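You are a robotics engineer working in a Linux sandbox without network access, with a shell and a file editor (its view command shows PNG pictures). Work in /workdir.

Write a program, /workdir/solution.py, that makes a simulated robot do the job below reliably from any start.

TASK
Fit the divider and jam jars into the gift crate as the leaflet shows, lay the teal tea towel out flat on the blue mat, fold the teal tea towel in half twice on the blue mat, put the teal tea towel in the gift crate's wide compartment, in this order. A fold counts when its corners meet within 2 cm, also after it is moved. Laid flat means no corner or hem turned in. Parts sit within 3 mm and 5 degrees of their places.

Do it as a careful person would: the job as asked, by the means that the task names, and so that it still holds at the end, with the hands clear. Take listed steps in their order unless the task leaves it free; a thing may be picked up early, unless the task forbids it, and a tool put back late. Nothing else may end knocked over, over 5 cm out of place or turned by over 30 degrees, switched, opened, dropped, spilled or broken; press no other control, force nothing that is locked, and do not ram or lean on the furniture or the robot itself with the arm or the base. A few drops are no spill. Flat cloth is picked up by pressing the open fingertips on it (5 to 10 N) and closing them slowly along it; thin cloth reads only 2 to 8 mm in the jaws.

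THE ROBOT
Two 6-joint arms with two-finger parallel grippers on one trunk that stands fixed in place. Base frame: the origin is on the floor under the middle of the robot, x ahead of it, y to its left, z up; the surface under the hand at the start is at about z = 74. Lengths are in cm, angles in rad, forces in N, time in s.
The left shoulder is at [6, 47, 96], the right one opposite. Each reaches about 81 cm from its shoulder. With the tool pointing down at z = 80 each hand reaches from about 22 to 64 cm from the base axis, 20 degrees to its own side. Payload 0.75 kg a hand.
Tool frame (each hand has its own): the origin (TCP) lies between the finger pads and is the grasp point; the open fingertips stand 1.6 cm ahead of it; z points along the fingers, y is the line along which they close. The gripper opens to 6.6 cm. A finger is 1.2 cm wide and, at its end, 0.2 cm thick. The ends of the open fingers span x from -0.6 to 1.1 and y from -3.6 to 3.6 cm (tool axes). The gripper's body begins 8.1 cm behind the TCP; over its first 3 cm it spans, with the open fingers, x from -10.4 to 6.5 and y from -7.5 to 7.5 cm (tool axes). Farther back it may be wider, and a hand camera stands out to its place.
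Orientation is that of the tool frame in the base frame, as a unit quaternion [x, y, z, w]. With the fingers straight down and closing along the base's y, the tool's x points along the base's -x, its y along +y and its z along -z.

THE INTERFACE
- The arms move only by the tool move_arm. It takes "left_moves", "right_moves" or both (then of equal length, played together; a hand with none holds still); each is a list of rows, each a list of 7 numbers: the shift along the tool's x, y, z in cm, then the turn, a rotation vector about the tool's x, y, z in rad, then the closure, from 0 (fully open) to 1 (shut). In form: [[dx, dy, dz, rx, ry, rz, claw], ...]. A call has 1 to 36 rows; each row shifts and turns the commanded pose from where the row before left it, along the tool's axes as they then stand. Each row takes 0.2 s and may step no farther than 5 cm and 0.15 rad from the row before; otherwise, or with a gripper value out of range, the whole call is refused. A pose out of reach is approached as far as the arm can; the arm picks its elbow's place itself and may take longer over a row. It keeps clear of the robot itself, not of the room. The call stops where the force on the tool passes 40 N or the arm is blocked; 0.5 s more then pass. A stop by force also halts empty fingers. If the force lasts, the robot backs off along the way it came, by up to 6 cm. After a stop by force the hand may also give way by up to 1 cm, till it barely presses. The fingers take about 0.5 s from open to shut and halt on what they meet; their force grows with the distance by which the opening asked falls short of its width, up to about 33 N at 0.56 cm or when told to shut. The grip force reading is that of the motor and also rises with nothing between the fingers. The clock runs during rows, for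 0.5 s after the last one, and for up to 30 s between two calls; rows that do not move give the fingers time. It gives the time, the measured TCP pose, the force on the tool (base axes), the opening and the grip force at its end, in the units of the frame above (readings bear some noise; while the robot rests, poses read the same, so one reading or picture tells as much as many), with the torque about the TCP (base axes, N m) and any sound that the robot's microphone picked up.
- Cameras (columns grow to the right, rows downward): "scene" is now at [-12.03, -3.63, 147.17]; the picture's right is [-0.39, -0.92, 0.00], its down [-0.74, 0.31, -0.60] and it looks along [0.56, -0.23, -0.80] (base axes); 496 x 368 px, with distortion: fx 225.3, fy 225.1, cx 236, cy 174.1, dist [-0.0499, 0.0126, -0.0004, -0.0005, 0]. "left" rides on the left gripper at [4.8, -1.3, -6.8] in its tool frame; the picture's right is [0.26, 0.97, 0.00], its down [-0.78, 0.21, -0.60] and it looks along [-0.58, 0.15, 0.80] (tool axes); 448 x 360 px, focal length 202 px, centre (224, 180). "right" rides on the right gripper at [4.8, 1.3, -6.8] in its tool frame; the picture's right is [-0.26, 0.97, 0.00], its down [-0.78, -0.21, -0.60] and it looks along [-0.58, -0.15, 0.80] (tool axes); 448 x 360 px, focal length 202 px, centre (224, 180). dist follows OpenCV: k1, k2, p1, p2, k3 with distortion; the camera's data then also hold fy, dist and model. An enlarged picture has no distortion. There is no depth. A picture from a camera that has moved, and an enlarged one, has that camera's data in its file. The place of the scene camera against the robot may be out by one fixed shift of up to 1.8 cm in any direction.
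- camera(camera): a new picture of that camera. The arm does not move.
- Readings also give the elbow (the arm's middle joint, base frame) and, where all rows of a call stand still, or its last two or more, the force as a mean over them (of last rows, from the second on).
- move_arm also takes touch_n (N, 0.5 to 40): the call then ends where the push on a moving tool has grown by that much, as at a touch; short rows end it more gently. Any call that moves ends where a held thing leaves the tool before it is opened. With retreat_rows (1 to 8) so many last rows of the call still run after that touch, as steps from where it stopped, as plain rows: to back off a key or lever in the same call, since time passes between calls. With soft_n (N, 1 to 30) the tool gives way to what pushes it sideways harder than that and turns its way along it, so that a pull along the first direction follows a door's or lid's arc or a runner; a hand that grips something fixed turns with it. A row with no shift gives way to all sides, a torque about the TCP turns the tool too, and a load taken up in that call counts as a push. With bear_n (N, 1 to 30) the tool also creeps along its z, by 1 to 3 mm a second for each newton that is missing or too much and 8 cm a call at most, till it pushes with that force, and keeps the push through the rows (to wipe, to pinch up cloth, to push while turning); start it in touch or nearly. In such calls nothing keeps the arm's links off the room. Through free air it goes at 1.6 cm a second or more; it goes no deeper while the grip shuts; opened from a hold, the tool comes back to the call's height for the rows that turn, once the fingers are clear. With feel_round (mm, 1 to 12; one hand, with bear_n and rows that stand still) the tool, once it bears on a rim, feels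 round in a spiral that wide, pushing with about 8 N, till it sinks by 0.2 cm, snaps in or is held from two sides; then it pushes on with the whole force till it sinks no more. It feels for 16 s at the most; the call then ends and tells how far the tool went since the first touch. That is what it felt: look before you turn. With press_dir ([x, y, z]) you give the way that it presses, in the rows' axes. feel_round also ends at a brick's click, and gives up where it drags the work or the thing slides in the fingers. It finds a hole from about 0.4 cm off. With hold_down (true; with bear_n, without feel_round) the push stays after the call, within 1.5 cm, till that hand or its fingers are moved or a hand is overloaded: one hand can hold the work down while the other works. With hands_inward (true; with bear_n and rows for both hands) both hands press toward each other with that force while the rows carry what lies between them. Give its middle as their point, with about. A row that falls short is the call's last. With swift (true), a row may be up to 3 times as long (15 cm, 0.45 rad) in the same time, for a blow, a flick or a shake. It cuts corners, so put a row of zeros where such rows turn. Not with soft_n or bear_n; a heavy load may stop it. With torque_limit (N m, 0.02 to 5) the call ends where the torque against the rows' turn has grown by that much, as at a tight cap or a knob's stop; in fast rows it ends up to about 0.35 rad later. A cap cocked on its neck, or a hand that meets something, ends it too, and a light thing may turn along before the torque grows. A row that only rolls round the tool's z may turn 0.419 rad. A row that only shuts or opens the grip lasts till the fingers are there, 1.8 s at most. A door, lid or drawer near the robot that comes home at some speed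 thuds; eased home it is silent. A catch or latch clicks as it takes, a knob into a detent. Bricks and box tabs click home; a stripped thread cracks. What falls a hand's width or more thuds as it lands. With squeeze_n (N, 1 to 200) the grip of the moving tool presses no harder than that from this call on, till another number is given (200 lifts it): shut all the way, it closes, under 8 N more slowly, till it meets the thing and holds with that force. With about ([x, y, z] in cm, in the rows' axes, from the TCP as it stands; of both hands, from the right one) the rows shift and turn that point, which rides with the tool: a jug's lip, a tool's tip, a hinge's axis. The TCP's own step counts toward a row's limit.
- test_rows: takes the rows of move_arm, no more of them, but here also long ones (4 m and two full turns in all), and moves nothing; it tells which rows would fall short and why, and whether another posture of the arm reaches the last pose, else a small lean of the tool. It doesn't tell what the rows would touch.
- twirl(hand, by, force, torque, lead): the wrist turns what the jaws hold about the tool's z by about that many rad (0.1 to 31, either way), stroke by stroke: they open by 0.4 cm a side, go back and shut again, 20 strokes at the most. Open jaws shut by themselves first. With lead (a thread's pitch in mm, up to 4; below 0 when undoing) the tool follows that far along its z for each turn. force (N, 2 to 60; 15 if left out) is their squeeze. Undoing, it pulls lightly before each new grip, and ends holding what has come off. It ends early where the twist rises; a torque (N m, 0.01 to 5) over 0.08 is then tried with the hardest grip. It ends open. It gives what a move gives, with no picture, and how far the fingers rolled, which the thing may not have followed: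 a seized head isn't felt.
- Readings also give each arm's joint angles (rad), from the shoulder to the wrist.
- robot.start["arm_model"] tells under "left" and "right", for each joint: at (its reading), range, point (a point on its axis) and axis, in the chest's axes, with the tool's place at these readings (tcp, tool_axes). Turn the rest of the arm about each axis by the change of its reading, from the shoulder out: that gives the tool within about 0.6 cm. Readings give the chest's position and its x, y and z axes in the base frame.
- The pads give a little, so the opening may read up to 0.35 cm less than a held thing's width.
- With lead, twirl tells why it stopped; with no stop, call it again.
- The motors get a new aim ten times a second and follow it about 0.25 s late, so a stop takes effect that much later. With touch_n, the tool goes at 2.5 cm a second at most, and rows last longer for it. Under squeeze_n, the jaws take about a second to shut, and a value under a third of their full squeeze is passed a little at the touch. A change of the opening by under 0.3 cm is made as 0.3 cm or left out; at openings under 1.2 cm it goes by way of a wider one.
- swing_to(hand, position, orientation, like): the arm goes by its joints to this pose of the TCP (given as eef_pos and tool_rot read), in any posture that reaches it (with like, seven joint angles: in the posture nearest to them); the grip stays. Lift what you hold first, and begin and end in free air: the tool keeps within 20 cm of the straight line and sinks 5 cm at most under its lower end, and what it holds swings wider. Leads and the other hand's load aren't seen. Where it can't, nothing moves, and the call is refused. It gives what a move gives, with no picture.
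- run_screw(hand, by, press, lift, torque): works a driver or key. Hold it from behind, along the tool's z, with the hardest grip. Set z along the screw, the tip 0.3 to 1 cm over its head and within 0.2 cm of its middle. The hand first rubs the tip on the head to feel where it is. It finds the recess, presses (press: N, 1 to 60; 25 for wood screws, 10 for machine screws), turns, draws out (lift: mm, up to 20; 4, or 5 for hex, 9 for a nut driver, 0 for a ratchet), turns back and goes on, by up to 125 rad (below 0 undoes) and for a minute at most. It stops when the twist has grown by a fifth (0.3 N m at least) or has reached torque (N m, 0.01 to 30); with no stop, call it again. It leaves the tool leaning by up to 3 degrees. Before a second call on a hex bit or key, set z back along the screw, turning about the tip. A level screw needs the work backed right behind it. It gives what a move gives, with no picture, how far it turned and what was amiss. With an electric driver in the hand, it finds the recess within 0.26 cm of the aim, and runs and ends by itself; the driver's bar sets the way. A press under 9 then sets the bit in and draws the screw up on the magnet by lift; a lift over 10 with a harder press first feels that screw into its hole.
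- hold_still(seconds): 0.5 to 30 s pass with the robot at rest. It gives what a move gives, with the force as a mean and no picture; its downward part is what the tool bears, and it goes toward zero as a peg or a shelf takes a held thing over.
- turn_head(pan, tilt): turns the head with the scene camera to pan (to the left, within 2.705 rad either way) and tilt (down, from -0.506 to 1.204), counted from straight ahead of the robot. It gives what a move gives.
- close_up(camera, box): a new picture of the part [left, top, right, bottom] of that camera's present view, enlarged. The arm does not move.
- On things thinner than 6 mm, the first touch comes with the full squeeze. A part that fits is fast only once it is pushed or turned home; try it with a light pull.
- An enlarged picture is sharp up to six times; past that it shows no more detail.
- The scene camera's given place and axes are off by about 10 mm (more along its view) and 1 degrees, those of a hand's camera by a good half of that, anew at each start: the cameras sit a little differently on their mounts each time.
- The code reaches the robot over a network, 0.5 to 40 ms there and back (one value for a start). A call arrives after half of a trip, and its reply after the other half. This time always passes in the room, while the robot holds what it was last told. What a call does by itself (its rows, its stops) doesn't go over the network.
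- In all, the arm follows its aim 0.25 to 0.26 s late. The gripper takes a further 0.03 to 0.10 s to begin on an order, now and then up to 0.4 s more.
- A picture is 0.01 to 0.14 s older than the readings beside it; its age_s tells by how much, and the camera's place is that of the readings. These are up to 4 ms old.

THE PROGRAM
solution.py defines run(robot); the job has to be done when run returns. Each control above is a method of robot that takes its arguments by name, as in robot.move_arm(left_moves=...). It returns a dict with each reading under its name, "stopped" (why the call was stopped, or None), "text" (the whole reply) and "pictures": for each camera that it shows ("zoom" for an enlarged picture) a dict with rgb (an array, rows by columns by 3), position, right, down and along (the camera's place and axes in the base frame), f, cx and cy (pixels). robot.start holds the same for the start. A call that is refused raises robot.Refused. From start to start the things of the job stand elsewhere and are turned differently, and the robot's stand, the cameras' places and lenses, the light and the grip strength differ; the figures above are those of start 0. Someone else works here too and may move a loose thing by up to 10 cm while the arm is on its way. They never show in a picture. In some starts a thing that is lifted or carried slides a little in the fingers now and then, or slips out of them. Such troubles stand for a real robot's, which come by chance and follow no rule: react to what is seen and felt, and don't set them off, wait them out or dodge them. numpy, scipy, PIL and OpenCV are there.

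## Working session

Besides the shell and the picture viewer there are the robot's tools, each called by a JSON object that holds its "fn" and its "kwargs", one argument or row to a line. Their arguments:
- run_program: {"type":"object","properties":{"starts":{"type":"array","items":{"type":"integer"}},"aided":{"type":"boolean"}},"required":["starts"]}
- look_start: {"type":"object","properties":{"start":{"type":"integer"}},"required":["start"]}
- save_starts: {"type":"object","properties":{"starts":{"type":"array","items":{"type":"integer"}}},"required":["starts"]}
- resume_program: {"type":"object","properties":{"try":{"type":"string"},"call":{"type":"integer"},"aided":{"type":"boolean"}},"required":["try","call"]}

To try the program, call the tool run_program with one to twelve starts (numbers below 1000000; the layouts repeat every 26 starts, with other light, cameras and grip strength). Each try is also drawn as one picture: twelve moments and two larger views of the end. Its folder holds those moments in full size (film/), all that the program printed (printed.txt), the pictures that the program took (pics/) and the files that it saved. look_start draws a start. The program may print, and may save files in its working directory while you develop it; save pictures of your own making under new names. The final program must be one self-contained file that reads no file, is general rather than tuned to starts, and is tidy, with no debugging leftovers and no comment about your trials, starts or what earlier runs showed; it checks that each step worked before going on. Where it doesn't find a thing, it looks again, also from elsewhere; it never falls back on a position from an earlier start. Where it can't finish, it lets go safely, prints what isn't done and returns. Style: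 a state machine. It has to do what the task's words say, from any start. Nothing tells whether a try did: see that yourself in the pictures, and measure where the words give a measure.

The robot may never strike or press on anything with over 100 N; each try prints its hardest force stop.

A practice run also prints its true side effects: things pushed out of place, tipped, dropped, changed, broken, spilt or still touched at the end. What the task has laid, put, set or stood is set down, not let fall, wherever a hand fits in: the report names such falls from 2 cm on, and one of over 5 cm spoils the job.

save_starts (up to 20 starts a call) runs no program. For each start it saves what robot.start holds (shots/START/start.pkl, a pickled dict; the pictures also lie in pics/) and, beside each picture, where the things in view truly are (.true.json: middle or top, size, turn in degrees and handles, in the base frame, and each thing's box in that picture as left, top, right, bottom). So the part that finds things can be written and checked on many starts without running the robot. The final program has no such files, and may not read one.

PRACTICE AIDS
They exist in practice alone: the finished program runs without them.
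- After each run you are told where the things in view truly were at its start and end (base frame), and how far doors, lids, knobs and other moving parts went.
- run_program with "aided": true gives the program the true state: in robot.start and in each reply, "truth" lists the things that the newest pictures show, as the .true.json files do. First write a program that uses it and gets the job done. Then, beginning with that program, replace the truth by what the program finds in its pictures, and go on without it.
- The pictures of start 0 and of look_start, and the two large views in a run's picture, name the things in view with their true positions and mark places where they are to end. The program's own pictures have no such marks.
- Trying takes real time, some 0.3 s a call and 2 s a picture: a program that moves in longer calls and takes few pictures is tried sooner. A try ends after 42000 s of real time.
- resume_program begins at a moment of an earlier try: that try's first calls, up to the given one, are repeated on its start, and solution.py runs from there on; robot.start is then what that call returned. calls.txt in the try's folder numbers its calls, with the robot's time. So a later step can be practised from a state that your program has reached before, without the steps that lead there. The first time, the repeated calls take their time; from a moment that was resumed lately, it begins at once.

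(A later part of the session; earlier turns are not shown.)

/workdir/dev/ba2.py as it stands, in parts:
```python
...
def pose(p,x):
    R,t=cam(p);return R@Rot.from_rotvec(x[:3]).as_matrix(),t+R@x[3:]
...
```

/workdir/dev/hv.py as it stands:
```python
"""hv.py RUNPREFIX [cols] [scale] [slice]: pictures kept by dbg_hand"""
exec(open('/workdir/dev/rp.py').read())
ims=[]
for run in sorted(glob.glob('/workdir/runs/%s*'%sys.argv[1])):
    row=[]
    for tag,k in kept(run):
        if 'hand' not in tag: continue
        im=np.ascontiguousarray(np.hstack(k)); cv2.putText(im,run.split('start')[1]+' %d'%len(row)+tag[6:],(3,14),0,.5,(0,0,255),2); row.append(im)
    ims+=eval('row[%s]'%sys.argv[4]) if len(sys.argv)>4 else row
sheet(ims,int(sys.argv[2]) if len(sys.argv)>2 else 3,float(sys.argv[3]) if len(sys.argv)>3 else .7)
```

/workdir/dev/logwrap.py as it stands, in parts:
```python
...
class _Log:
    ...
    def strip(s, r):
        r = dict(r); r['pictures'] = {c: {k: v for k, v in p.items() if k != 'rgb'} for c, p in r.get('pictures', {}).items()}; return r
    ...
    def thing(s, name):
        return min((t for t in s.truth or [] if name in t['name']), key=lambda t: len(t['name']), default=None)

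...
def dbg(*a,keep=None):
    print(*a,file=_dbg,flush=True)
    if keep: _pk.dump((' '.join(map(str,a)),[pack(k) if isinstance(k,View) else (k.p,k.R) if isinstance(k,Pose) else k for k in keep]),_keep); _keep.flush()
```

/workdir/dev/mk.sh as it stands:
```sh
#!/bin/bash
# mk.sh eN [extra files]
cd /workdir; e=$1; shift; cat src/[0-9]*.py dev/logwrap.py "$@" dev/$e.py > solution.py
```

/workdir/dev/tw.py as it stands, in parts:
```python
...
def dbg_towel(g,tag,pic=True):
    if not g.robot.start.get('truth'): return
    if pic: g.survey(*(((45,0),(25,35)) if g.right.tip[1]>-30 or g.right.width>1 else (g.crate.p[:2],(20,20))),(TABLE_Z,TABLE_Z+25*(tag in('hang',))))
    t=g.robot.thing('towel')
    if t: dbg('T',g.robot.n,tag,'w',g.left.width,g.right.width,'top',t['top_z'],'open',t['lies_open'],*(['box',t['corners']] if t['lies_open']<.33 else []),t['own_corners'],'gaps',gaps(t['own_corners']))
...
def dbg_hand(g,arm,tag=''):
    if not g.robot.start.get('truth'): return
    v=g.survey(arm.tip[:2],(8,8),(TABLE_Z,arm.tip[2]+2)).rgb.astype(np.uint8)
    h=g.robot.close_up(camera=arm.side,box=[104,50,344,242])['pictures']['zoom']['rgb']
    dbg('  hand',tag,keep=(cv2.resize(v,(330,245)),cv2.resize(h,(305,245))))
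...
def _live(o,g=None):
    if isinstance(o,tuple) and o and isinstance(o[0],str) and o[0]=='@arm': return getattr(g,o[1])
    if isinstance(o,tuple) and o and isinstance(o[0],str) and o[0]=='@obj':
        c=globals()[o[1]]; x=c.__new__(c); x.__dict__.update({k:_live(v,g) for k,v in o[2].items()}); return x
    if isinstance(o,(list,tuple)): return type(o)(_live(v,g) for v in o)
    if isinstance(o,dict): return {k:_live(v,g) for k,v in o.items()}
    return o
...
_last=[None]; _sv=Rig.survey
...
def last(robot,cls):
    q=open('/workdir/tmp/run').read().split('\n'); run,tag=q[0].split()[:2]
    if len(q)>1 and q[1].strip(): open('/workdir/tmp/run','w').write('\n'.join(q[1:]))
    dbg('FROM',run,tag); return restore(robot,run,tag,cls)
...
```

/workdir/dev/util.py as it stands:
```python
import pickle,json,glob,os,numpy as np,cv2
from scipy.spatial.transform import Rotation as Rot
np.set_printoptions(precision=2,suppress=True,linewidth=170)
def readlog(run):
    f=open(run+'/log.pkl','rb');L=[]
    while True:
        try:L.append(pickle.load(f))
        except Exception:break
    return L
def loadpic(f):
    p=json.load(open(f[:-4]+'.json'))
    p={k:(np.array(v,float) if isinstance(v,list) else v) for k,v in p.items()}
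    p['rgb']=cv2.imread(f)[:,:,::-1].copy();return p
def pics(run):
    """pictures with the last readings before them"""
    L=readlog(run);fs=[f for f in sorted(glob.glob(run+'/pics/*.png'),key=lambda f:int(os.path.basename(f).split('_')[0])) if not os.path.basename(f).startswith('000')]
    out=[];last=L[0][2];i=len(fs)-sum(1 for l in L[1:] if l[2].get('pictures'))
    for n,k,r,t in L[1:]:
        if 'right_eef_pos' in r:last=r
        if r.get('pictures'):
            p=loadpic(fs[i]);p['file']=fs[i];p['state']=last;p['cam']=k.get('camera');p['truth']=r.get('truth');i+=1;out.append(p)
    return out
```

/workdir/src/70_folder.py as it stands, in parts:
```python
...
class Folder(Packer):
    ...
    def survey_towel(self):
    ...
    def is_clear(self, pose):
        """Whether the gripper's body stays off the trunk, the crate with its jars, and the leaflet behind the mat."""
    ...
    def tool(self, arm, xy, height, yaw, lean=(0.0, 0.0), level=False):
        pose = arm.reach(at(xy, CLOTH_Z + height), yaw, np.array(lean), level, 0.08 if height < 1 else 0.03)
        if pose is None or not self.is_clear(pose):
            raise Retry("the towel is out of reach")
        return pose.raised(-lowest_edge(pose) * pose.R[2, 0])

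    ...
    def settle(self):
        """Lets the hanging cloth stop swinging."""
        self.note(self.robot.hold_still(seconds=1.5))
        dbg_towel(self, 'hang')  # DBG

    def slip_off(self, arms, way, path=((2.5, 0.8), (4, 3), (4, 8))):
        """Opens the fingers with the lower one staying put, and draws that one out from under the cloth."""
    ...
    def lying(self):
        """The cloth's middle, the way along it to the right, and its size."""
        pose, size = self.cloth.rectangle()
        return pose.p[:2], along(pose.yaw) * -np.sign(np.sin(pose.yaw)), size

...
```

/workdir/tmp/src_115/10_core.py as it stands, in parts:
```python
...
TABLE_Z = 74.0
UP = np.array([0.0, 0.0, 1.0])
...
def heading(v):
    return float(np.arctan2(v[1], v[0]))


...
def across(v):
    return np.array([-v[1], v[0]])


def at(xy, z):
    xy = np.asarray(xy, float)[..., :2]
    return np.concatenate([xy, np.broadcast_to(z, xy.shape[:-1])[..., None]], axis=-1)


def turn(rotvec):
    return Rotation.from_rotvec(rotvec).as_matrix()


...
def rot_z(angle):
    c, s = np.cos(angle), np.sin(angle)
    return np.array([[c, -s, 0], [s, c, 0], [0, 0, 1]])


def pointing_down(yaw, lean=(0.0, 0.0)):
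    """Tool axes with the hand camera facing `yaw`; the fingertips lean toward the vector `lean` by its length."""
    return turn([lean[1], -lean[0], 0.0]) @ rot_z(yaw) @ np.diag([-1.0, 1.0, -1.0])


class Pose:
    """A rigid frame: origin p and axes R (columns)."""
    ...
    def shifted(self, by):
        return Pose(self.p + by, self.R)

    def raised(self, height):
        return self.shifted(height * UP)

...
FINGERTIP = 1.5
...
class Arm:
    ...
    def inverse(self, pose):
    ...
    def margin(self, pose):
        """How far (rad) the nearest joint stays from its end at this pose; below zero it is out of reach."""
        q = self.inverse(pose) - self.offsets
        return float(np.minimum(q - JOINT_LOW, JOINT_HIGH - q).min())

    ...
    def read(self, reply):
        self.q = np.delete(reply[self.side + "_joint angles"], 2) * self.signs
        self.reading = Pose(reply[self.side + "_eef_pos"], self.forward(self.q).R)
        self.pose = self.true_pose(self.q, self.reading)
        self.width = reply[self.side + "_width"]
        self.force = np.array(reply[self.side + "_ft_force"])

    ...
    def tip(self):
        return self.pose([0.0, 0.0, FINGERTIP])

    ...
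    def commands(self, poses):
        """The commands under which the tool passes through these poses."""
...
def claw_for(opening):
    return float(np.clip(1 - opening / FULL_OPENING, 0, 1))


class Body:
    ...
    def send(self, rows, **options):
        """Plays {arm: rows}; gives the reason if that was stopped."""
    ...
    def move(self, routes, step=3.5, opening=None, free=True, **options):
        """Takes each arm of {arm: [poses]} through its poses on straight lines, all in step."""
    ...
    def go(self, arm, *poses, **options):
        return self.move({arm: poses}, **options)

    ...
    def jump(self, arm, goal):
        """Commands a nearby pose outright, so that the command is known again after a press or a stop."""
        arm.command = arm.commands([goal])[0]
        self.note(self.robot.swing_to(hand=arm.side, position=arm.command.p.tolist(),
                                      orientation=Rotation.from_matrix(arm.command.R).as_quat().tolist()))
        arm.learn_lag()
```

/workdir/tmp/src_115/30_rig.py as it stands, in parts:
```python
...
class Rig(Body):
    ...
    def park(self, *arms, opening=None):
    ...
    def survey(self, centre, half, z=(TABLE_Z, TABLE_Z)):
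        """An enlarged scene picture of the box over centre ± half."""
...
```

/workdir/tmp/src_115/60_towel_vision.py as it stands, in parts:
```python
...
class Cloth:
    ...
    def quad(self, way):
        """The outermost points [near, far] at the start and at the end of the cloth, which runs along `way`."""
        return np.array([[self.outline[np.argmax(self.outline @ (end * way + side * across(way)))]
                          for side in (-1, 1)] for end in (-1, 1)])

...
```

{"fn": "resume_program", "kwargs": {
  "try": "115_start16",
  "call": 266,
  "aided": true
}}

```text
start 16: the program ran to its end; ended at 453 s after 38 calls; force stops 0; side effects: none; picture: runs/133_start16/film.png
truly, at the start (base frame, cm): crate divider middle [47.0, -41.7, 77.0], turned -99.0 degrees; strawberry jam jar middle [49.7, -54.1, 78.0], turned -99.0 degrees; quince jam jar middle [54.9, -48.3, 78.0], turned -99.0 degrees; gooseberry jam jar middle [40.8, -52.7, 78.0], turned -99.0 degrees; rhubarb jam jar middle [37.5, -45.7, 78.0], turned -99.0 degrees; blackberry jam jar middle [46.2, -47.0, 78.0], turned -99.0 degrees; teal tea towel middle [42.2, 23.7, 75.5], its own corners [[54.1, 9.9, 74.1], [63.2, 24.4, 74.1], [23.0, 20.7, 74.1], [32.5, 12.0, 74.1]], 37% lying open; blue mat top [40.0, -2.0, 74.0], turned -90.0 degrees; gift crate's wide compartment top [46.1, -47.7, 74.6], turned -99.0 degrees; gift crate middle [46.6, -44.2, 76.1], turned -99.0 degrees
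truly, at the end (base frame, cm): crate divider middle [47.6, -36.5, 77.0], turned -98.0 degrees; strawberry jam jar middle [37.9, -31.4, 78.0], turned -98.0 degrees; quince jam jar middle [42.9, -32.2, 78.0], turned -99.0 degrees; gooseberry jam jar middle [48.2, -33.1, 78.0], turned -99.0 degrees; rhubarb jam jar middle [53.3, -33.8, 78.0], turned -98.0 degrees; blackberry jam jar middle [58.6, -34.6, 78.0], turned -98.0 degrees; teal tea towel middle [38.8, 7.8, 75.3], its own corners [[33.9, 14.1, 74.1], [46.0, 10.5, 74.1], [34.8, 19.9, 74.1], [30.7, 15.2, 74.1]], 29% lying open; blue mat top [40.0, -2.0, 74.0], turned -90.0 degrees; gift crate's wide compartment top [46.1, -47.5, 74.6], turned -98.0 degrees; gift crate middle [46.6, -44.0, 76.1], turned -98.0 degrees
pinch left 0.95 [ 0.26 -0.88  0.49] lean 0.85
pinch w 0.98
pinch w 0.92
pinch w 0.85
T 28 hang w 0.79 2.45 top 103.8 open 0.11 [[35.0,19.1,81.6],[46.1,15.0,74.1],[34.1,23.8,74.1],[33.3,21.1,79.8]] gaps [14.0,6.4,3.2,14.9,8.9]
T 35 laid w 2.52 2.45 top 79.8 open 0.29 [[33.9,14.1,74.1],[46.0,10.5,74.1],[34.8,19.9,74.1],[30.7,15.2,74.1]] gaps [12.6,6.2,3.4,14.6,5.9]
T 38 see w 2.52 2.45 top 79.8 open 0.29 [[33.9,14.1,74.1],[46.0,10.5,74.1],[34.8,19.9,74.1],[30.7,15.2,74.1]] gaps [12.6,6.2,3.4,14.6,5.9]
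```

{"fn": "resume_program", "kwargs": {
  "try": "115_start16",
  "call": 266,
  "aided": true
}}

```text
start 16: the program ran to its end; ended at 453 s after 38 calls; force stops 0; side effects: none; picture: runs/134_start16/film.png
truly, at the start (base frame, cm): crate divider middle [47.0, -41.7, 77.0], turned -99.0 degrees; strawberry jam jar middle [49.7, -54.1, 78.0], turned -99.0 degrees; quince jam jar middle [54.9, -48.3, 78.0], turned -99.0 degrees; gooseberry jam jar middle [40.8, -52.7, 78.0], turned -99.0 degrees; rhubarb jam jar middle [37.5, -45.7, 78.0], turned -99.0 degrees; blackberry jam jar middle [46.2, -47.0, 78.0], turned -99.0 degrees; teal tea towel middle [42.2, 23.7, 75.5], its own corners [[54.1, 9.9, 74.1], [63.2, 24.4, 74.1], [23.0, 20.7, 74.1], [32.5, 12.0, 74.1]], 37% lying open; blue mat top [40.0, -2.0, 74.0], turned -90.0 degrees; gift crate's wide compartment top [46.1, -47.7, 74.6], turned -99.0 degrees; gift crate middle [46.6, -44.2, 76.1], turned -99.0 degrees
truly, at the end (base frame, cm): crate divider middle [47.6, -36.5, 77.0], turned -98.0 degrees; strawberry jam jar middle [37.9, -31.4, 78.0], turned -98.0 degrees; quince jam jar middle [42.9, -32.2, 78.0], turned -99.0 degrees; gooseberry jam jar middle [48.2, -33.1, 78.0], turned -99.0 degrees; rhubarb jam jar middle [53.3, -33.8, 78.0], turned -98.0 degrees; blackberry jam jar middle [58.6, -34.6, 78.0], turned -98.0 degrees; teal tea towel middle [38.5, 6.4, 75.3], its own corners [[32.8, 12.1, 74.1], [39.4, 9.2, 74.1], [37.6, 20.3, 74.1], [32.5, 14.2, 74.1]], 27% lying open; blue mat top [40.0, -2.0, 74.0], turned -90.0 degrees; gift crate's wide compartment top [46.1, -47.5, 74.6], turned -98.0 degrees; gift crate middle [46.6, -44.0, 76.1], turned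 -98.0 degrees
pinch left 0.84 [ 0.19 -0.91  0.44] lean 0.85
pinch w 0.86
pinch w 0.8
pinch w 0.79
T 28 hang w 0.72 2.45 top 104.3 open 0.1 [[34.1,19.9,82.1],[39.7,12.5,74.1],[39.6,23.8,74.1],[33.3,21.5,80.4]] gaps [12.3,9.2,2.5,11.3,10.5,12.7]
T 35 laid w 2.49 2.45 top 79.2 open 0.27 [[32.8,12.1,74.1],[39.4,9.2,74.1],[37.6,20.3,74.1],[32.5,14.2,74.1]] gaps [7.2,8.0,2.1,11.2,9.5,8.5]
T 38 see w 2.49 2.45 top 79.2 open 0.27 [[32.8,12.1,74.1],[39.4,9.2,74.1],[37.6,20.3,74.1],[32.5,14.2,74.1]] gaps [7.2,8.0,2.1,11.2,9.5,8.5]
```

```bash
cd /workdir && python3 dev/hv.py '13[34]_start16' 2 1.0
```

```text
(no output)
```

View /workdir/tmp/m.png

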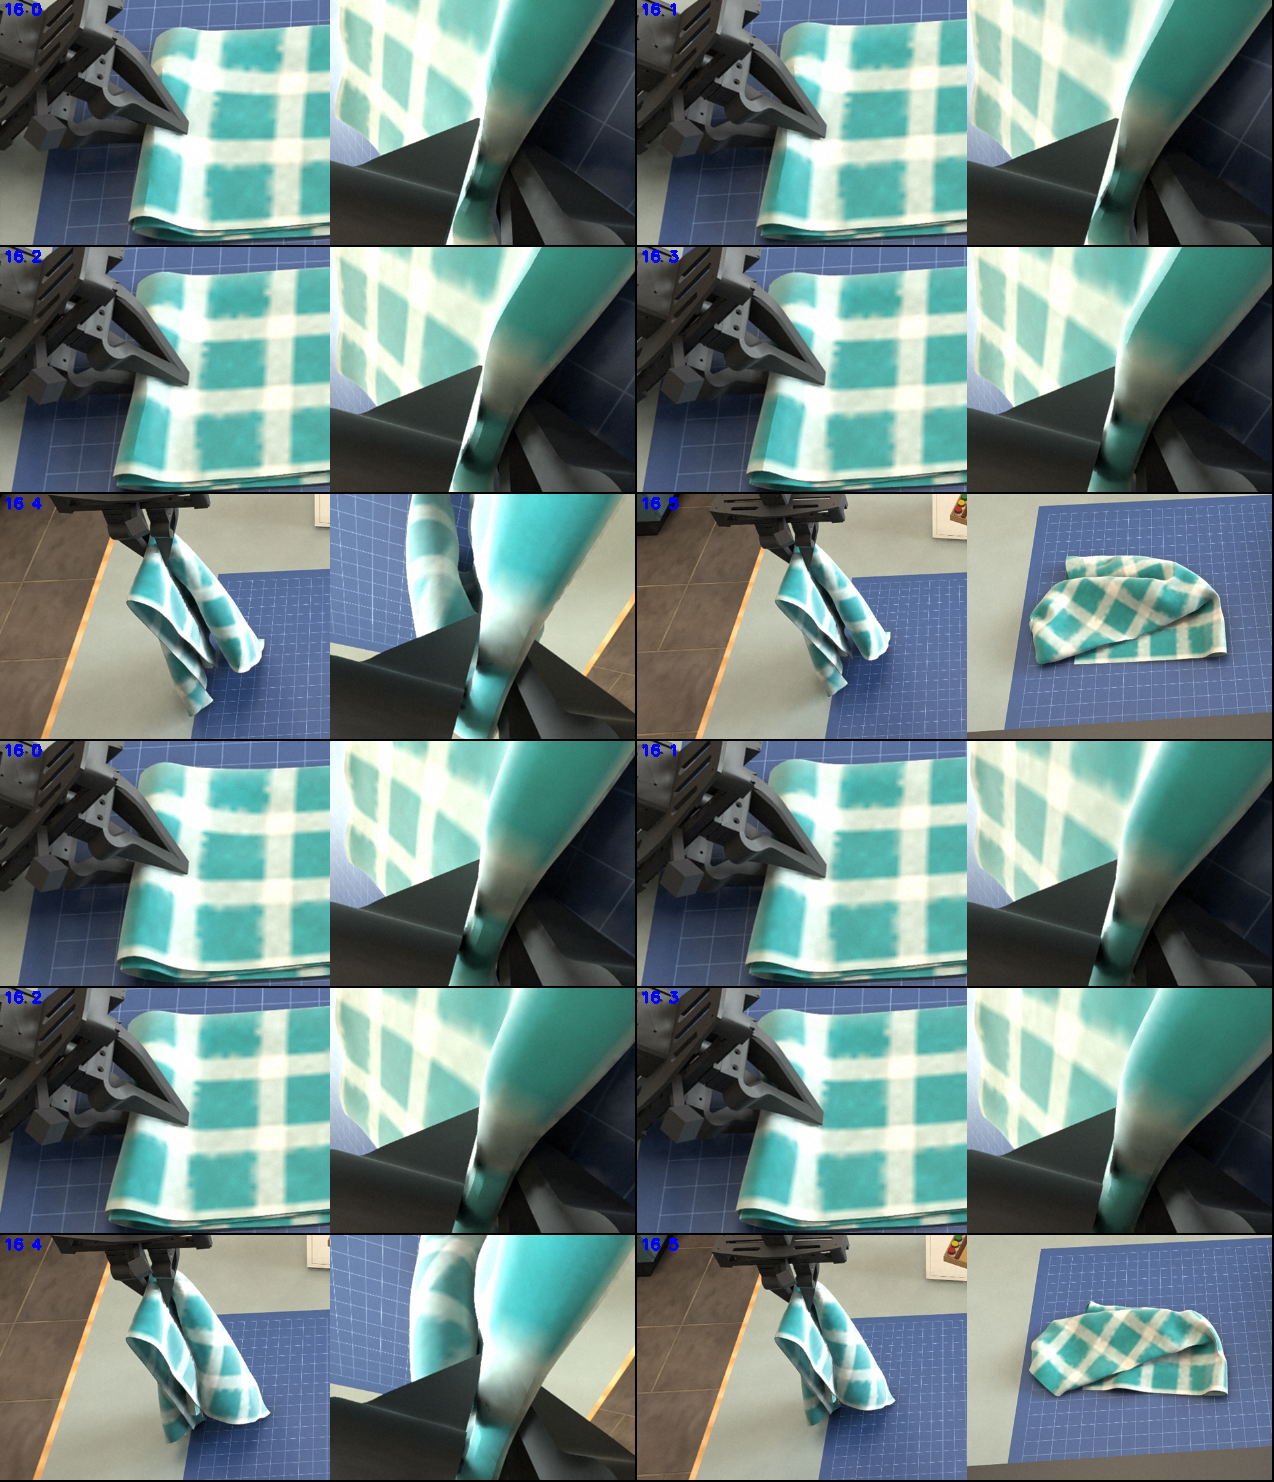

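```bash
cd /workdir && cat > dev/e67.py <<'E'
def run(robot):
    roll,keys=a=eval(open('/workdir/tmp/run').readline().split(None,2)[2]); g,_=last(robot,Job); dbg('ARGS',a)
    g.survey_towel(); arm=g.right; opening=4; force=3
    middle,way,size=g.lying(); yaw=heading(across(way)); corner=g.cloth.quad(way)[1,1]
    def P(u,s,az,w=opening,h=0):
        inward=rot_z(az)[:2,:2]@-way
        R=turn(np.cross(at(inward, 0), UP) * roll) @ pointing_down(yaw+az); up=R[:,1]*np.sign(R[2,1])
        return Pose(at(corner-u*across(way)-s*way,TABLE_Z+.15+h)+up*w/2-FINGERTIP*R[:,2],R)
    first=P(*keys[0]); print('margin',[round(arm.margin(P(*k)),2) for k in keys],corner)
    g.go(arm,first.raised(9),first.raised(3),opening=opening); g.go(arm,first.raised(.9),step=1.0)
    c0=arm.command; lead=first.R.T@c0.R
    parts=[[(*k,opening) for k in np.linspace(a,b,12)] for a,b in zip(keys,keys[1:])]+[[(*keys[-1],w) for w in np.r_[np.linspace(opening,0,12),0,0]]]
    parts[0]=[parts[0][0]]*7+parts[0]
    for part in parts:
        rows=arm.rows([Pose(c0.p+P(*x).p-first.p,P(*x).R@lead) for x in part],[claw_for(x[3]) for x in part])
        g.send({arm:rows},bear_n=force,press_dir=(arm.command.R.T@-UP).tolist(),hold_down=True)
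        dbg_hand(g,arm); t=g.robot.thing('towel')
        print(arm.width,min((arm.pose([0,s*arm.width/2,1.6]) for s in(-1,1)),key=lambda p:p[2]),str(t['own_corners']).replace(' ',''))
    g.jump(arm,P(*keys[-1],0,1.5)); spot=arm.tip[:2]
    g.move({arm:[g.tool(arm,spot-back*way,height,yaw,-l*way) for back,height,l in ((0,4,.7),(3,12,.3),(8,22,0),(8,28,0))]},step=1.5); g.settle()
    for l in open('dbg.txt'):
        if 'hang' in l: print(re.sub(r'box \[\[.*?\]\] ','',l).strip()[:170])
E
bash dev/mk.sh e67 dev/tw.py; cat > tmp/run <<'E'
115_start16 266 (.85,[(-1.5,1,.55),(2,3,.55),(6,2.5,.4),(9.5,2.5,0)])
E
```

```text
(no output)
```

{"fn": "resume_program", "kwargs": {
  "try": "115_start16",
  "call": 266,
  "aided": true
}}

```text
start 16: the program ran to its end; ended at 431 s after 21 calls; force stops 0; side effects: jc towel is still touched; picture: runs/135_start16/film.png
truly, at the start (base frame, cm): crate divider middle [47.0, -41.7, 77.0], turned -99.0 degrees; strawberry jam jar middle [49.7, -54.1, 78.0], turned -99.0 degrees; quince jam jar middle [54.9, -48.3, 78.0], turned -99.0 degrees; gooseberry jam jar middle [40.8, -52.7, 78.0], turned -99.0 degrees; rhubarb jam jar middle [37.5, -45.7, 78.0], turned -99.0 degrees; blackberry jam jar middle [46.2, -47.0, 78.0], turned -99.0 degrees; teal tea towel middle [42.2, 23.7, 75.5], its own corners [[54.1, 9.9, 74.1], [63.2, 24.4, 74.1], [23.0, 20.7, 74.1], [32.5, 12.0, 74.1]], 37% lying open; blue mat top [40.0, -2.0, 74.0], turned -90.0 degrees; gift crate's wide compartment top [46.1, -47.7, 74.6], turned -99.0 degrees; gift crate middle [46.6, -44.2, 76.1], turned -99.0 degrees
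truly, at the end (base frame, cm): crate divider middle [47.6, -36.5, 77.0], turned -98.0 degrees; strawberry jam jar middle [37.9, -31.4, 78.0], turned -98.0 degrees; quince jam jar middle [42.9, -32.2, 78.0], turned -99.0 degrees; gooseberry jam jar middle [48.2, -33.1, 78.0], turned -99.0 degrees; rhubarb jam jar middle [53.3, -33.8, 78.0], turned -98.0 degrees; blackberry jam jar middle [58.6, -34.6, 78.0], turned -98.0 degrees; teal tea towel middle [35.0, 5.0, 83.6], its own corners [[39.7, 1.0, 96.0], [30.3, 1.6, 87.4], [25.1, -2.6, 74.3], [25.0, -3.0, 74.1]], 17% lying open; blue mat top [40.0, -2.0, 74.0], turned -90.0 degrees; gift crate's wide compartment top [46.1, -47.5, 74.6], turned -98.0 degrees
margin [-0.02, 0.06, 0.25, 0.37] [45.78 -4.79]
3.92 [47.15 -3.32 74.14] [[30.4,-4.7,74.6],[30.2,-5.1,74.5],[29.4,-4.7,74.3],[29.2,-5.0,74.1]]
3.88 [43.3  -2.67 74.17] [[30.3,-4.7,74.7],[30.2,-5.1,74.5],[29.4,-4.7,74.3],[29.2,-5.0,74.1]]
3.85 [40.29 -2.43 74.21] [[30.3,-4.6,74.6],[30.2,-5.0,74.5],[29.4,-4.7,74.3],[29.3,-5.0,74.1]]
0.31 [38.15 -0.89 74.48] [[27.7,-3.3,74.5],[27.9,-3.7,74.4],[27.0,-3.2,74.3],[27.0,-3.6,74.1]]
T 21 hang w 2.51 0.25 top 105.5 open 0.17 [[39.7, 1.0, 96.0], [30.3, 1.6, 87.4], [25.1, -2.6, 74.3], [25.0, -3.0, 74.1]] gaps [12.8, 0.5, 14.7]
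```

```bash
cd /workdir && python3 dev/hv.py '135_start16' 2 1.0
```

```text
(no output)
```

View /workdir/tmp/m.png

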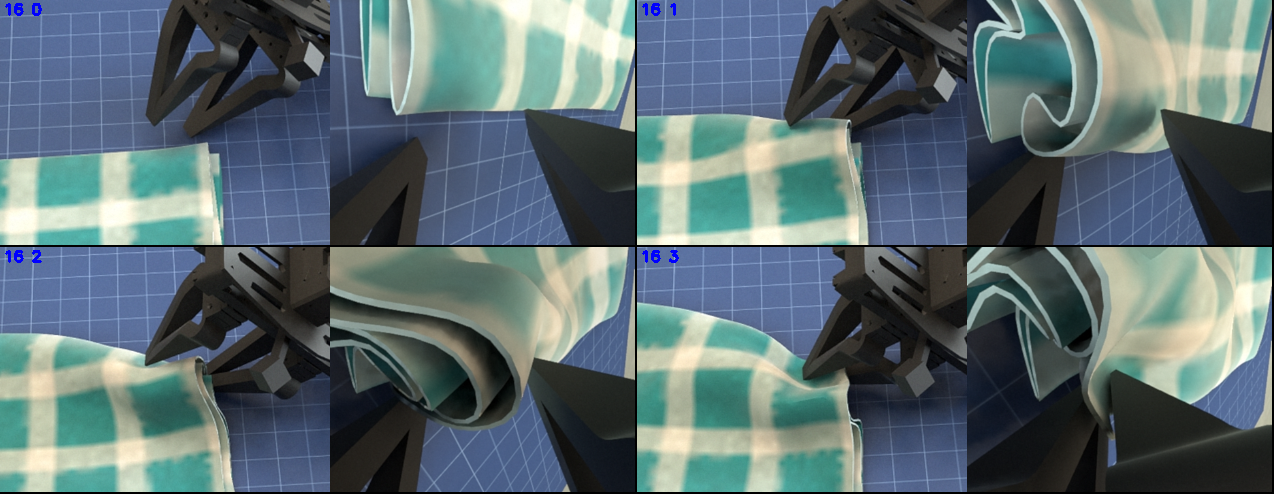

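```bash
cd /workdir && cat > dev/e68.py <<'E'
def spat(edge,inward,yaw,roll):
    R=turn(np.cross(at(inward, 0), UP) * roll) @ pointing_down(yaw); up=R[:,1]*np.sign(R[2,1])
    return lambda s,w,h=0: Pose(at(edge+s*inward,TABLE_Z+.15+h)+up*w/2-FINGERTIP*R[:,2],R)
def run(robot):
    back,push,side,deep=a=eval(open('/workdir/tmp/run').readline().split(None,2)[2]); g,_=last(robot,Job); dbg('ARGS',a)
    g.survey_towel(); L,R=g.arms
    middle,way,size=g.lying(); out=across(way); yaw=heading(out); corner=middle+way*size[0]/2-out*size[1]/2
    stops=[g.tool(L,corner-back*way+s*out,0,heading(way),.45*way,True) for s in np.linspace(-1.7,push,16)]
    first=stops[0]; g.go(L,first.raised(9),first.raised(3),opening=0); g.go(L,first.raised(.9),step=1.0); c0=L.command
    g.send({L:L.rows([Pose(c0.p+p.p-first.p,c0.R) for p in [first]*7+stops],[1]*40)},bear_n=3,press_dir=(c0.R.T@-UP).tolist())
    print('left',L.tip,corner)
    P=spat(corner+out*((L.tip[:2]-corner)@out+side),-way,yaw,.85)
    g.go(R,P(-3,6.6,9),P(-3,6.6,3),opening=6.6); g.go(R,P(-2,6.6,.5),step=.7); dbg_hand(g,R); dbg_towel(g,'arch',False)
    g.go(R,P(deep,6.6,.5),step=.5); dbg_hand(g,R)
    ws=np.linspace(6.6,0,12); path=[P(deep,w,.5+1.2*min(1,(6.6-w)/3)) for w in ws]
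    g.send({R:R.rows(R.commands(path+path[-1:]*2),[claw_for(w) for w in [*ws,0,0]])}); dbg_hand(g,R); dbg_towel(g,'held',False)
    g.jump(L,L.pose.shifted(at(-2*out,1.5))); g.go(L,first.raised(2),first.raised(12)); g.park(L); dbg_hand(g,R)
    spot=R.tip[:2]; arm=R
    g.move({arm:[g.tool(arm,spot-back*way,height,yaw,-l*way) for back,height,l in ((0,4,.7),(3,12,.3),(8,22,0),(8,26,0))]},step=1.5); g.settle()
    v=g.survey(arm.tip[:2],(12,8),(74,102)).rgb.astype(np.uint8)
    g.move({arm:[g.tool(arm,spot-(back-14)*way,height,yaw,-t*way) for back,height,t in ((22,23,0),(18.5,19,0),(16,17,0),(9,9.5,.1),(2,3,.2),(0,1.2,.2))]},step=1.2); g.slip_off([arm],way); g.survey_towel()
    dbg('  hand',keep=(cv2.resize(v,(330,245)),cv2.resize(_last[0].rgb.astype(np.uint8),(305,245))))
    for l in list(open('dbg.txt'))[4:]:
        if l.startswith(('T','pinch','STOP')): print(re.sub(r'box \[\[.*?\]\] ','',l).strip().replace(', ',',')[:170])
E
bash dev/mk.sh e68 dev/tw.py; cat > tmp/run <<'E'
115_start16 266 (3,4,3,3)
E
```

```text
(no output)
```

{"fn": "resume_program", "kwargs": {
  "try": "115_start16",
  "call": 266,
  "aided": true
}}

```text
start 16: the program crashed; ended at 403 s after 3 calls; force stops 0; side effects: none; picture: runs/136_start16/film.png
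truly, at the start (base frame, cm): crate divider middle [47.0, -41.7, 77.0], turned -99.0 degrees; strawberry jam jar middle [49.7, -54.1, 78.0], turned -99.0 degrees; quince jam jar middle [54.9, -48.3, 78.0], turned -99.0 degrees; gooseberry jam jar middle [40.8, -52.7, 78.0], turned -99.0 degrees; rhubarb jam jar middle [37.5, -45.7, 78.0], turned -99.0 degrees; blackberry jam jar middle [46.2, -47.0, 78.0], turned -99.0 degrees; teal tea towel middle [42.2, 23.7, 75.5], its own corners [[54.1, 9.9, 74.1], [63.2, 24.4, 74.1], [23.0, 20.7, 74.1], [32.5, 12.0, 74.1]], 37% lying open; blue mat top [40.0, -2.0, 74.0], turned -90.0 degrees; gift crate's wide compartment top [46.1, -47.7, 74.6], turned -99.0 degrees; gift crate middle [46.6, -44.2, 76.1], turned -99.0 degrees
truly, at the end (base frame, cm): crate divider middle [47.6, -36.5, 77.0], turned -98.0 degrees; strawberry jam jar middle [37.9, -31.4, 78.0], turned -98.0 degrees; quince jam jar middle [42.9, -32.2, 78.0], turned -99.0 degrees; gooseberry jam jar middle [48.2, -33.1, 78.0], turned -99.0 degrees; rhubarb jam jar middle [53.3, -33.8, 78.0], turned -98.0 degrees; blackberry jam jar middle [58.6, -34.6, 78.0], turned -98.0 degrees; teal tea towel middle [37.6, 5.8, 74.3], its own corners [[30.4, -4.7, 74.6], [30.2, -5.1, 74.5], [29.4, -4.7, 74.3], [29.2, -5.0, 74.1]], 26% lying open; blue mat top [40.0, -2.0, 74.0], turned -90.0 degrees; gift crate's wide compartment top [46.1, -47.5, 74.6], turned -98.0 degrees; gift crate middle [46.6, -44.0, 76.1], turned -98.0 degrees
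Traceback (most recent call last):
  File "solution.py", line 1750, in run
    stops=[g.tool(L,corner-back*way+s*out,0,heading(way),.45*way,True) for s in np.linspace(-1.7,push,16)]
           ~~~~~~^^^^^^^^^^^^^^^^^^^^^^^^^^^^^^^^^^^^^^^^^^^^^^^^^^^^^
  File "solution.py", line 1277, in tool
    raise Retry("the towel is out of reach")
<run_path>.Retry: the towel is out of reach
```

```bash
cd /workdir && python3 dev/hv.py '136_start16' 2 1.0
```

```text
Traceback (most recent call last):
  File "/workdir/dev/hv.py", line 10, in <module>
    sheet(ims,int(sys.argv[2]) if len(sys.argv)>2 else 3,float(sys.argv[3]) if len(sys.argv)>3 else .7)
    ~~~~~^^^^^^^^^^^^^^^^^^^^^^^^^^^^^^^^^^^^^^^^^^^^^^^^^^^^^^^^^^^^^^^^^^^^^^^^^^^^^^^^^^^^^^^^^^^^^^
  File "<string>", line 31, in sheet
ValueError: max() iterable argument is empty
```

View /workdir/tmp/m.png

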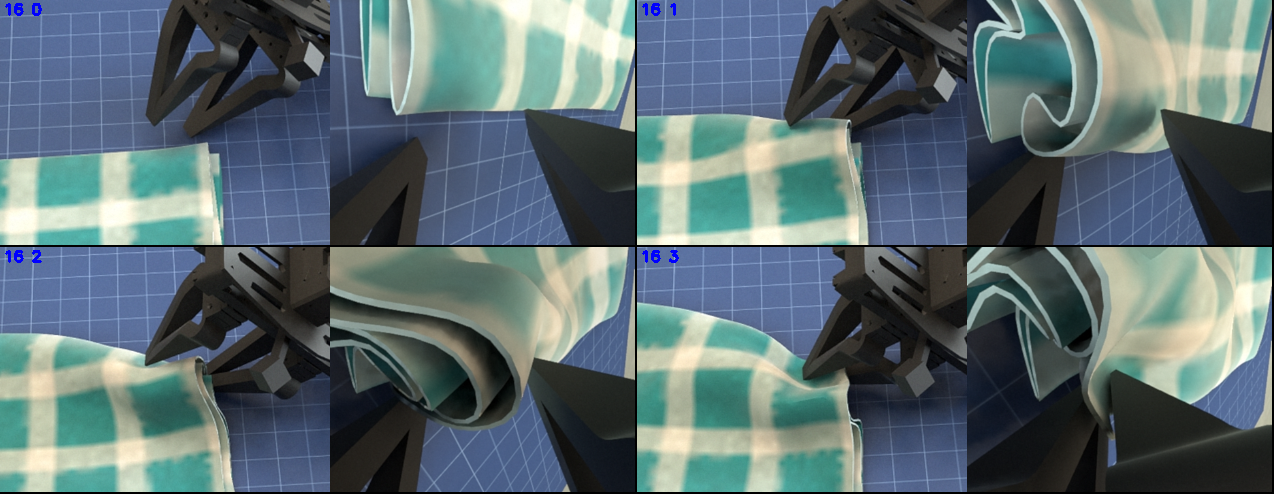

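```bash
cd /workdir && cat dev/rp.py | head -50; cat > dev/off.py <<'E'
"""offline: exec this, then g=load(run,tag)"""
import os,glob
os.makedirs('/workdir/tmp/off',exist_ok=True); os.chdir('/workdir/tmp/off')
exec(''.join(open(f).read() for f in sorted(glob.glob('/workdir/src/[0-9]*.py'))+['/workdir/dev/logwrap.py','/workdir/dev/tw.py']))
def load(run,tag):
    s,extra=_pk.load(open(f'/workdir/runs/{run}/snap_{tag}.pkl','rb')); g=_live(s); g.__class__=Job; g.arms=(g.left,g.right); return g
E
python3 - <<'E'
exec(open('/workdir/dev/off.py').read())
g=load('115_start16',266); L=g.left
for yaw in (-np.pi/2,np.pi/2,0,np.pi):
  for x in (27.5,33.5):
    R=pointing_down(yaw,(0,-.45)); p=Pose([x,-2,74.1]-1.5*R[:,2],R); print(yaw,x,L.inverse(p),L.margin(p),g.is_clear(p))
E
```

```text
"""Offline helpers: load the sources, replay a logged run."""
import glob,os,pickle,json,sys,numpy as np,cv2
sys.path.insert(0,'/workdir/dev')
from util import readlog,loadpic
for _f in sorted(glob.glob('/workdir/src/[0-9]*.py')): exec(compile(open(_f).read(),_f,'exec'))
np.set_printoptions(precision=2,suppress=True,linewidth=170)
class End(Exception): pass
class Replay:
    class Refused(Exception): pass
    def __init__(s,run):
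        s.L=readlog(run); s.start=s.L[0][2]; s.n=0
        fs=[f for f in sorted(glob.glob(run+'/pics/*.png'),key=lambda f:int(os.path.basename(f).split('_')[0])) if not os.path.basename(f).startswith('000')]
        ns=[n for n,l in enumerate(s.L) if n and l[2].get('pictures')]; s.files=dict(zip(ns,fs[len(fs)-len(ns):]))
    def __getattr__(s,name):
        def f(**k):
            s.n+=1
            if s.n>=len(s.L) or s.L[s.n][0]!=name: raise End(s.n,name)
            r=dict(s.L[s.n][2]); s.truth=r.get('truth')
            if r.get('pictures'): r['pictures']={c:dict(p,rgb=cv2.imread(s.files[s.n])[:,:,::-1].copy()) for c,p in r['pictures'].items()}
            return r
        return f
def data(run):
    D=pickle.load(open(run+'/data.pkl','rb'))
    for k,v in D.items():
        if isinstance(v,dict) and 'rgb' in v: D[k]=View(v)
    D['hand']=[View(v) for v in D.get('hand',[])]
    return D
def sheet(ims,cols,scale=1.,out='/workdir/tmp/m.png'):
    ims=[np.clip(np.asarray(i,np.float32),0,255).astype(np.uint8) for i in ims]; ims=[np.dstack([i]*3) if i.ndim==2 else i for i in ims]
    ims=[cv2.resize(i,None,fx=scale,fy=scale,interpolation=cv2.INTER_AREA if scale<1 else cv2.INTER_CUBIC) for i in ims]
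    h=max(i.shape[0] for i in ims)+2; w=max(i.shape[1] for i in ims)+2; M=np.zeros((-(-len(ims)//cols)*h,cols*w,3),np.uint8)
    for k,i in enumerate(ims): r,c=divmod(k,cols); M[r*h:r*h+i.shape[0],c*w:c*w+i.shape[1]]=i
    cv2.imwrite(out,M[:,:,::-1])
def dots(im,px,col=(255,0,0),r=1):
    im=np.ascontiguousarray(im,np.float32).copy()
    for u in np.reshape(px,(-1,2)): cv2.circle(im,tuple(np.clip(u,-999,9999).round().astype(int).tolist()),r,col,-1)
    return im

def dbg(*a,keep=None): print(*a)
def kept(run):
    f=open(run+'/keep.pkl','rb'); out=[]
    while 1:
        try: tag,items=pickle.load(f)
        except EOFError: return out
        def un(k):
            if isinstance(k,dict) and 'rgb' in k: v=View(k); v.clear=k['clear'].astype(np.float32); return v
            return Pose(*k) if isinstance(k,tuple) and len(k)==2 and np.shape(k[1])==(3,3) else k
        out.append((tag,[un(k) for k in items]))
-1.5707963267948966 27.5 [-1.08  0.71  1.65 -0.52  0.43  0.93] 0.2327291956765016 True
-1.5707963267948966 33.5 [-0.97  0.79  1.48 -0.5   0.54  0.99] 0.3471036972392535 True
1.5707963267948966 27.5 [-1.08  0.71  1.65 -0.52  0.43 -2.22] 0.2327291956765016 True
1.5707963267948966 33.5 [-0.97  0.79  1.48 -0.5   0.54 -2.15] 0.3471036972392535 True
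0 27.5 [-1.08  0.71  1.65 -0.52  0.43 -0.65] 0.2327291956765016 True
0 33.5 [-0.97  0.79  1.48 -0.5   0.54 -0.58] 0.3471036972392535 True
3.141592653589793 27.5 [-1.08  0.71  1.65 -0.52  0.43  2.5 ] 0.2327291956765016 False
3.141592653589793 33.5 [-0.97  0.79  1.48 -0.5   0.54  2.56] 0.3471036972392535 True
```

```bash
cd /workdir && sed -i 's/0,heading(way),.45\*way,True)/0,heading(out),.45*way,True)/' dev/e68.py && bash dev/mk.sh e68 dev/tw.py; grep rect runs/136_start16/dbg.txt
```

```text
  rect [37.    5.98] 1.56 [22.86 17.22] flaw 0.52
```

{"fn": "resume_program", "kwargs": {
  "try": "115_start16",
  "call": 266,
  "aided": true
}}

```text
start 16: the program ran to its end; ended at 455 s after 31 calls; force stops 3, the hardest at 46 N; side effects: none; picture: runs/137_start16/film.png
truly, at the start (base frame, cm): crate divider middle [47.0, -41.7, 77.0], turned -99.0 degrees; strawberry jam jar middle [49.7, -54.1, 78.0], turned -99.0 degrees; quince jam jar middle [54.9, -48.3, 78.0], turned -99.0 degrees; gooseberry jam jar middle [40.8, -52.7, 78.0], turned -99.0 degrees; rhubarb jam jar middle [37.5, -45.7, 78.0], turned -99.0 degrees; blackberry jam jar middle [46.2, -47.0, 78.0], turned -99.0 degrees; teal tea towel middle [42.2, 23.7, 75.5], its own corners [[54.1, 9.9, 74.1], [63.2, 24.4, 74.1], [23.0, 20.7, 74.1], [32.5, 12.0, 74.1]], 37% lying open; blue mat top [40.0, -2.0, 74.0], turned -90.0 degrees; gift crate's wide compartment top [46.1, -47.7, 74.6], turned -99.0 degrees; gift crate middle [46.6, -44.2, 76.1], turned -99.0 degrees
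truly, at the end (base frame, cm): crate divider middle [47.6, -36.5, 77.0], turned -98.0 degrees; strawberry jam jar middle [37.9, -31.4, 78.0], turned -98.0 degrees; quince jam jar middle [42.9, -32.2, 78.0], turned -99.0 degrees; gooseberry jam jar middle [48.2, -33.1, 78.0], turned -99.0 degrees; rhubarb jam jar middle [53.3, -33.8, 78.0], turned -98.0 degrees; blackberry jam jar middle [58.6, -34.6, 78.0], turned -98.0 degrees; teal tea towel middle [37.9, 6.0, 74.3], its own corners [[30.9, -4.8, 74.6], [30.7, -5.1, 74.4], [30.2, -4.6, 74.3], [30.2, -4.8, 74.1]], 26% lying open; blue mat top [40.0, -2.0, 74.0], turned -90.0 degrees; gift crate's wide compartment top [46.1, -47.5, 74.6], turned -98.0 degrees; gift crate middle [46.6, -44.0, 76.1], turned -98.0 degrees
left [31.37 -3.45 74.08] [28.24 -5.34]
STOP stopped in row 3 (right hand): the force on the tool passed its limit at 40 N (the readings are from after the [6.6]
T 10 arch w 0.0 6.6 top 77.1 open 0.25 [[33.7,-5.1,74.7],[33.5,-5.4,74.4],[33.0,-5.0,74.2],[32.9,-5.1,74.1]] gaps [0.5,0.2,1.0,0.7,0.9,0.7]
STOP stopped in row 9 (right hand): the force on the tool passed its limit at 40 N (the readings are from after the [6.6]
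STOP stopped in row 3 (right hand): the force on the tool passed its limit at 46 N (the readings are from after the [6.6]
T 16 held w 0.0 6.6 top 77.3 open 0.25 [[33.8,-4.8,74.7],[33.6,-5.1,74.5],[33.1,-4.7,74.2],[33.0,-4.9,74.1]] gaps [0.4,0.2,1.0,0.7,0.9,0.7]
T 24 hang w 0.0 5.98 top 75.8 open 0.26 [[30.9,-4.8,74.6],[30.7,-5.1,74.4],[30.2,-4.6,74.3],[30.2,-4.8,74.1]] gaps [0.4,0.3,0.9,0.7,0.8,0.7]
T 31 see w 0.0 2.48 top 75.8 open 0.26 [[30.9,-4.8,74.6],[30.7,-5.1,74.4],[30.2,-4.6,74.3],[30.2,-4.8,74.1]] gaps [0.4,0.3,0.9,0.7,0.8,0.7]
```

```bash
cd /workdir && rm tmp/m.png; python3 dev/hv.py '137_start16' 2 1.0
```

```text
(no output)
```

View /workdir/tmp/m.png

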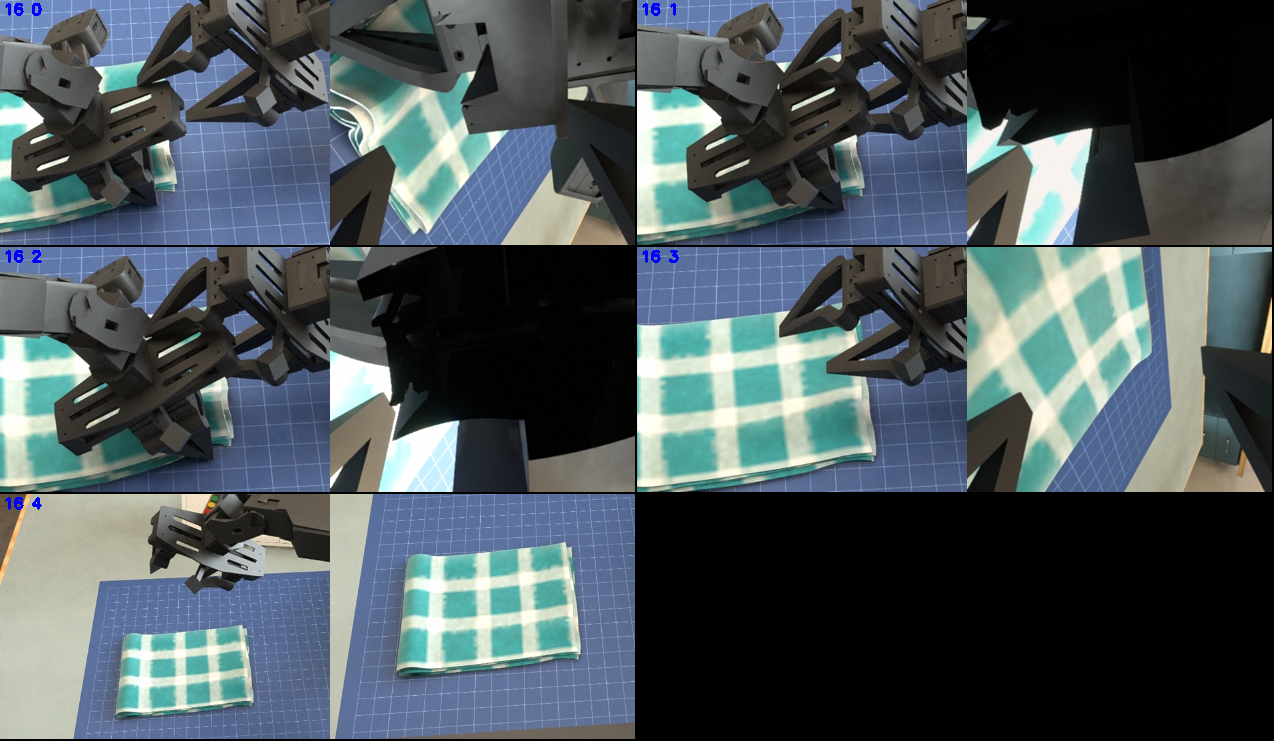

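```bash
cd /workdir && python3 - <<'E'
s=open('dev/e68.py').read()
s=s.replace(".45*way,True",".7*way,True").replace("g.tool(L,corner-back*way+s*out,0,heading(out),.7*way,True)","spat(corner-back*way+s*out,way,yaw,.7)(0,0)")
s=s.replace("g.go(R,P(-3,6.6,9),P(-3,6.6,3),opening=6.6); g.go(R,P(-2,6.6,.5),step=.7); dbg_hand(g,R)","g.go(R,P(-9,6.6,12),P(-9,6.6,8),P(-6,6.6,3),opening=6.6); dbg_hand(g,R); g.go(R,P(-2,6.6,.5),step=.7); dbg_hand(g,R)")
open('dev/e68.py','w').write(s)
E
bash dev/mk.sh e68 dev/tw.py; echo "115_start16 266 (4,5,5.5,3)" > tmp/run
```

```text
(no output)
```

{"fn": "resume_program", "kwargs": {
  "try": "115_start16",
  "call": 266,
  "aided": true
}}

```text
start 16: the program ran to its end; ended at 458 s after 33 calls; force stops 0; side effects: none; picture: runs/138_start16/film.png
truly, at the start (base frame, cm): crate divider middle [47.0, -41.7, 77.0], turned -99.0 degrees; strawberry jam jar middle [49.7, -54.1, 78.0], turned -99.0 degrees; quince jam jar middle [54.9, -48.3, 78.0], turned -99.0 degrees; gooseberry jam jar middle [40.8, -52.7, 78.0], turned -99.0 degrees; rhubarb jam jar middle [37.5, -45.7, 78.0], turned -99.0 degrees; blackberry jam jar middle [46.2, -47.0, 78.0], turned -99.0 degrees; teal tea towel middle [42.2, 23.7, 75.5], its own corners [[54.1, 9.9, 74.1], [63.2, 24.4, 74.1], [23.0, 20.7, 74.1], [32.5, 12.0, 74.1]], 37% lying open; blue mat top [40.0, -2.0, 74.0], turned -90.0 degrees; gift crate's wide compartment top [46.1, -47.7, 74.6], turned -99.0 degrees; gift crate middle [46.6, -44.2, 76.1], turned -99.0 degrees
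truly, at the end (base frame, cm): crate divider middle [47.6, -36.5, 77.0], turned -98.0 degrees; strawberry jam jar middle [37.9, -31.4, 78.0], turned -98.0 degrees; quince jam jar middle [42.9, -32.2, 78.0], turned -99.0 degrees; gooseberry jam jar middle [48.2, -33.1, 78.0], turned -99.0 degrees; rhubarb jam jar middle [53.3, -33.8, 78.0], turned -98.0 degrees; blackberry jam jar middle [58.6, -34.6, 78.0], turned -98.0 degrees; teal tea towel middle [39.7, 1.2, 74.8], its own corners [[34.4, -18.3, 74.2], [30.4, -6.1, 74.1], [34.0, -5.0, 74.3], [34.0, -5.4, 74.1]], 28% lying open; blue mat top [40.0, -2.0, 74.0], turned -90.0 degrees; gift crate's wide compartment top [46.1, -47.5, 74.6], turned -98.0 degrees; gift crate middle [46.6, -44.0, 76.1], turned -98.0 degrees
left [32.47 -1.87 74.14] [28.24 -5.34]
T 12 arch w 0.0 6.58 top 75.8 open 0.26 [[34.9,-4.6,74.6],[34.7,-4.9,74.4],[34.0,-4.7,74.3],[33.8,-4.9,74.1]] gaps [0.4,0.3,1.2,0.7,1.0,0.9]
T 18 held w 0.0 0.18 top 76.9 open 0.26 [[35.5,-3.9,75.7],[35.9,-4.4,74.5],[34.3,-4.7,74.3],[34.1,-5.0,74.1]] gaps [1.4,0.4,2.4,1.6,2.0,1.9]
T 26 hang w 0.0 0.16 top 101.5 open 0.22 [[34.9,4.4,101.2],[31.7,-5.0,76.2],[34.1,-4.9,74.3],[34.1,-5.3,74.1]] gaps [0.4,3.1,3.2]
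T 33 see w 0.0 2.55 top 76.9 open 0.28 [[34.4,-18.3,74.2],[30.4,-6.1,74.1],[34.0,-5.0,74.3],[34.0,-5.4,74.1]] gaps [12.8,0.4,12.9,3.8,13.3,3.7]
```

```bash
cd /workdir && rm tmp/m.png; python3 dev/hv.py '138_start16' 2 1.0
```

```text
(no output)
```

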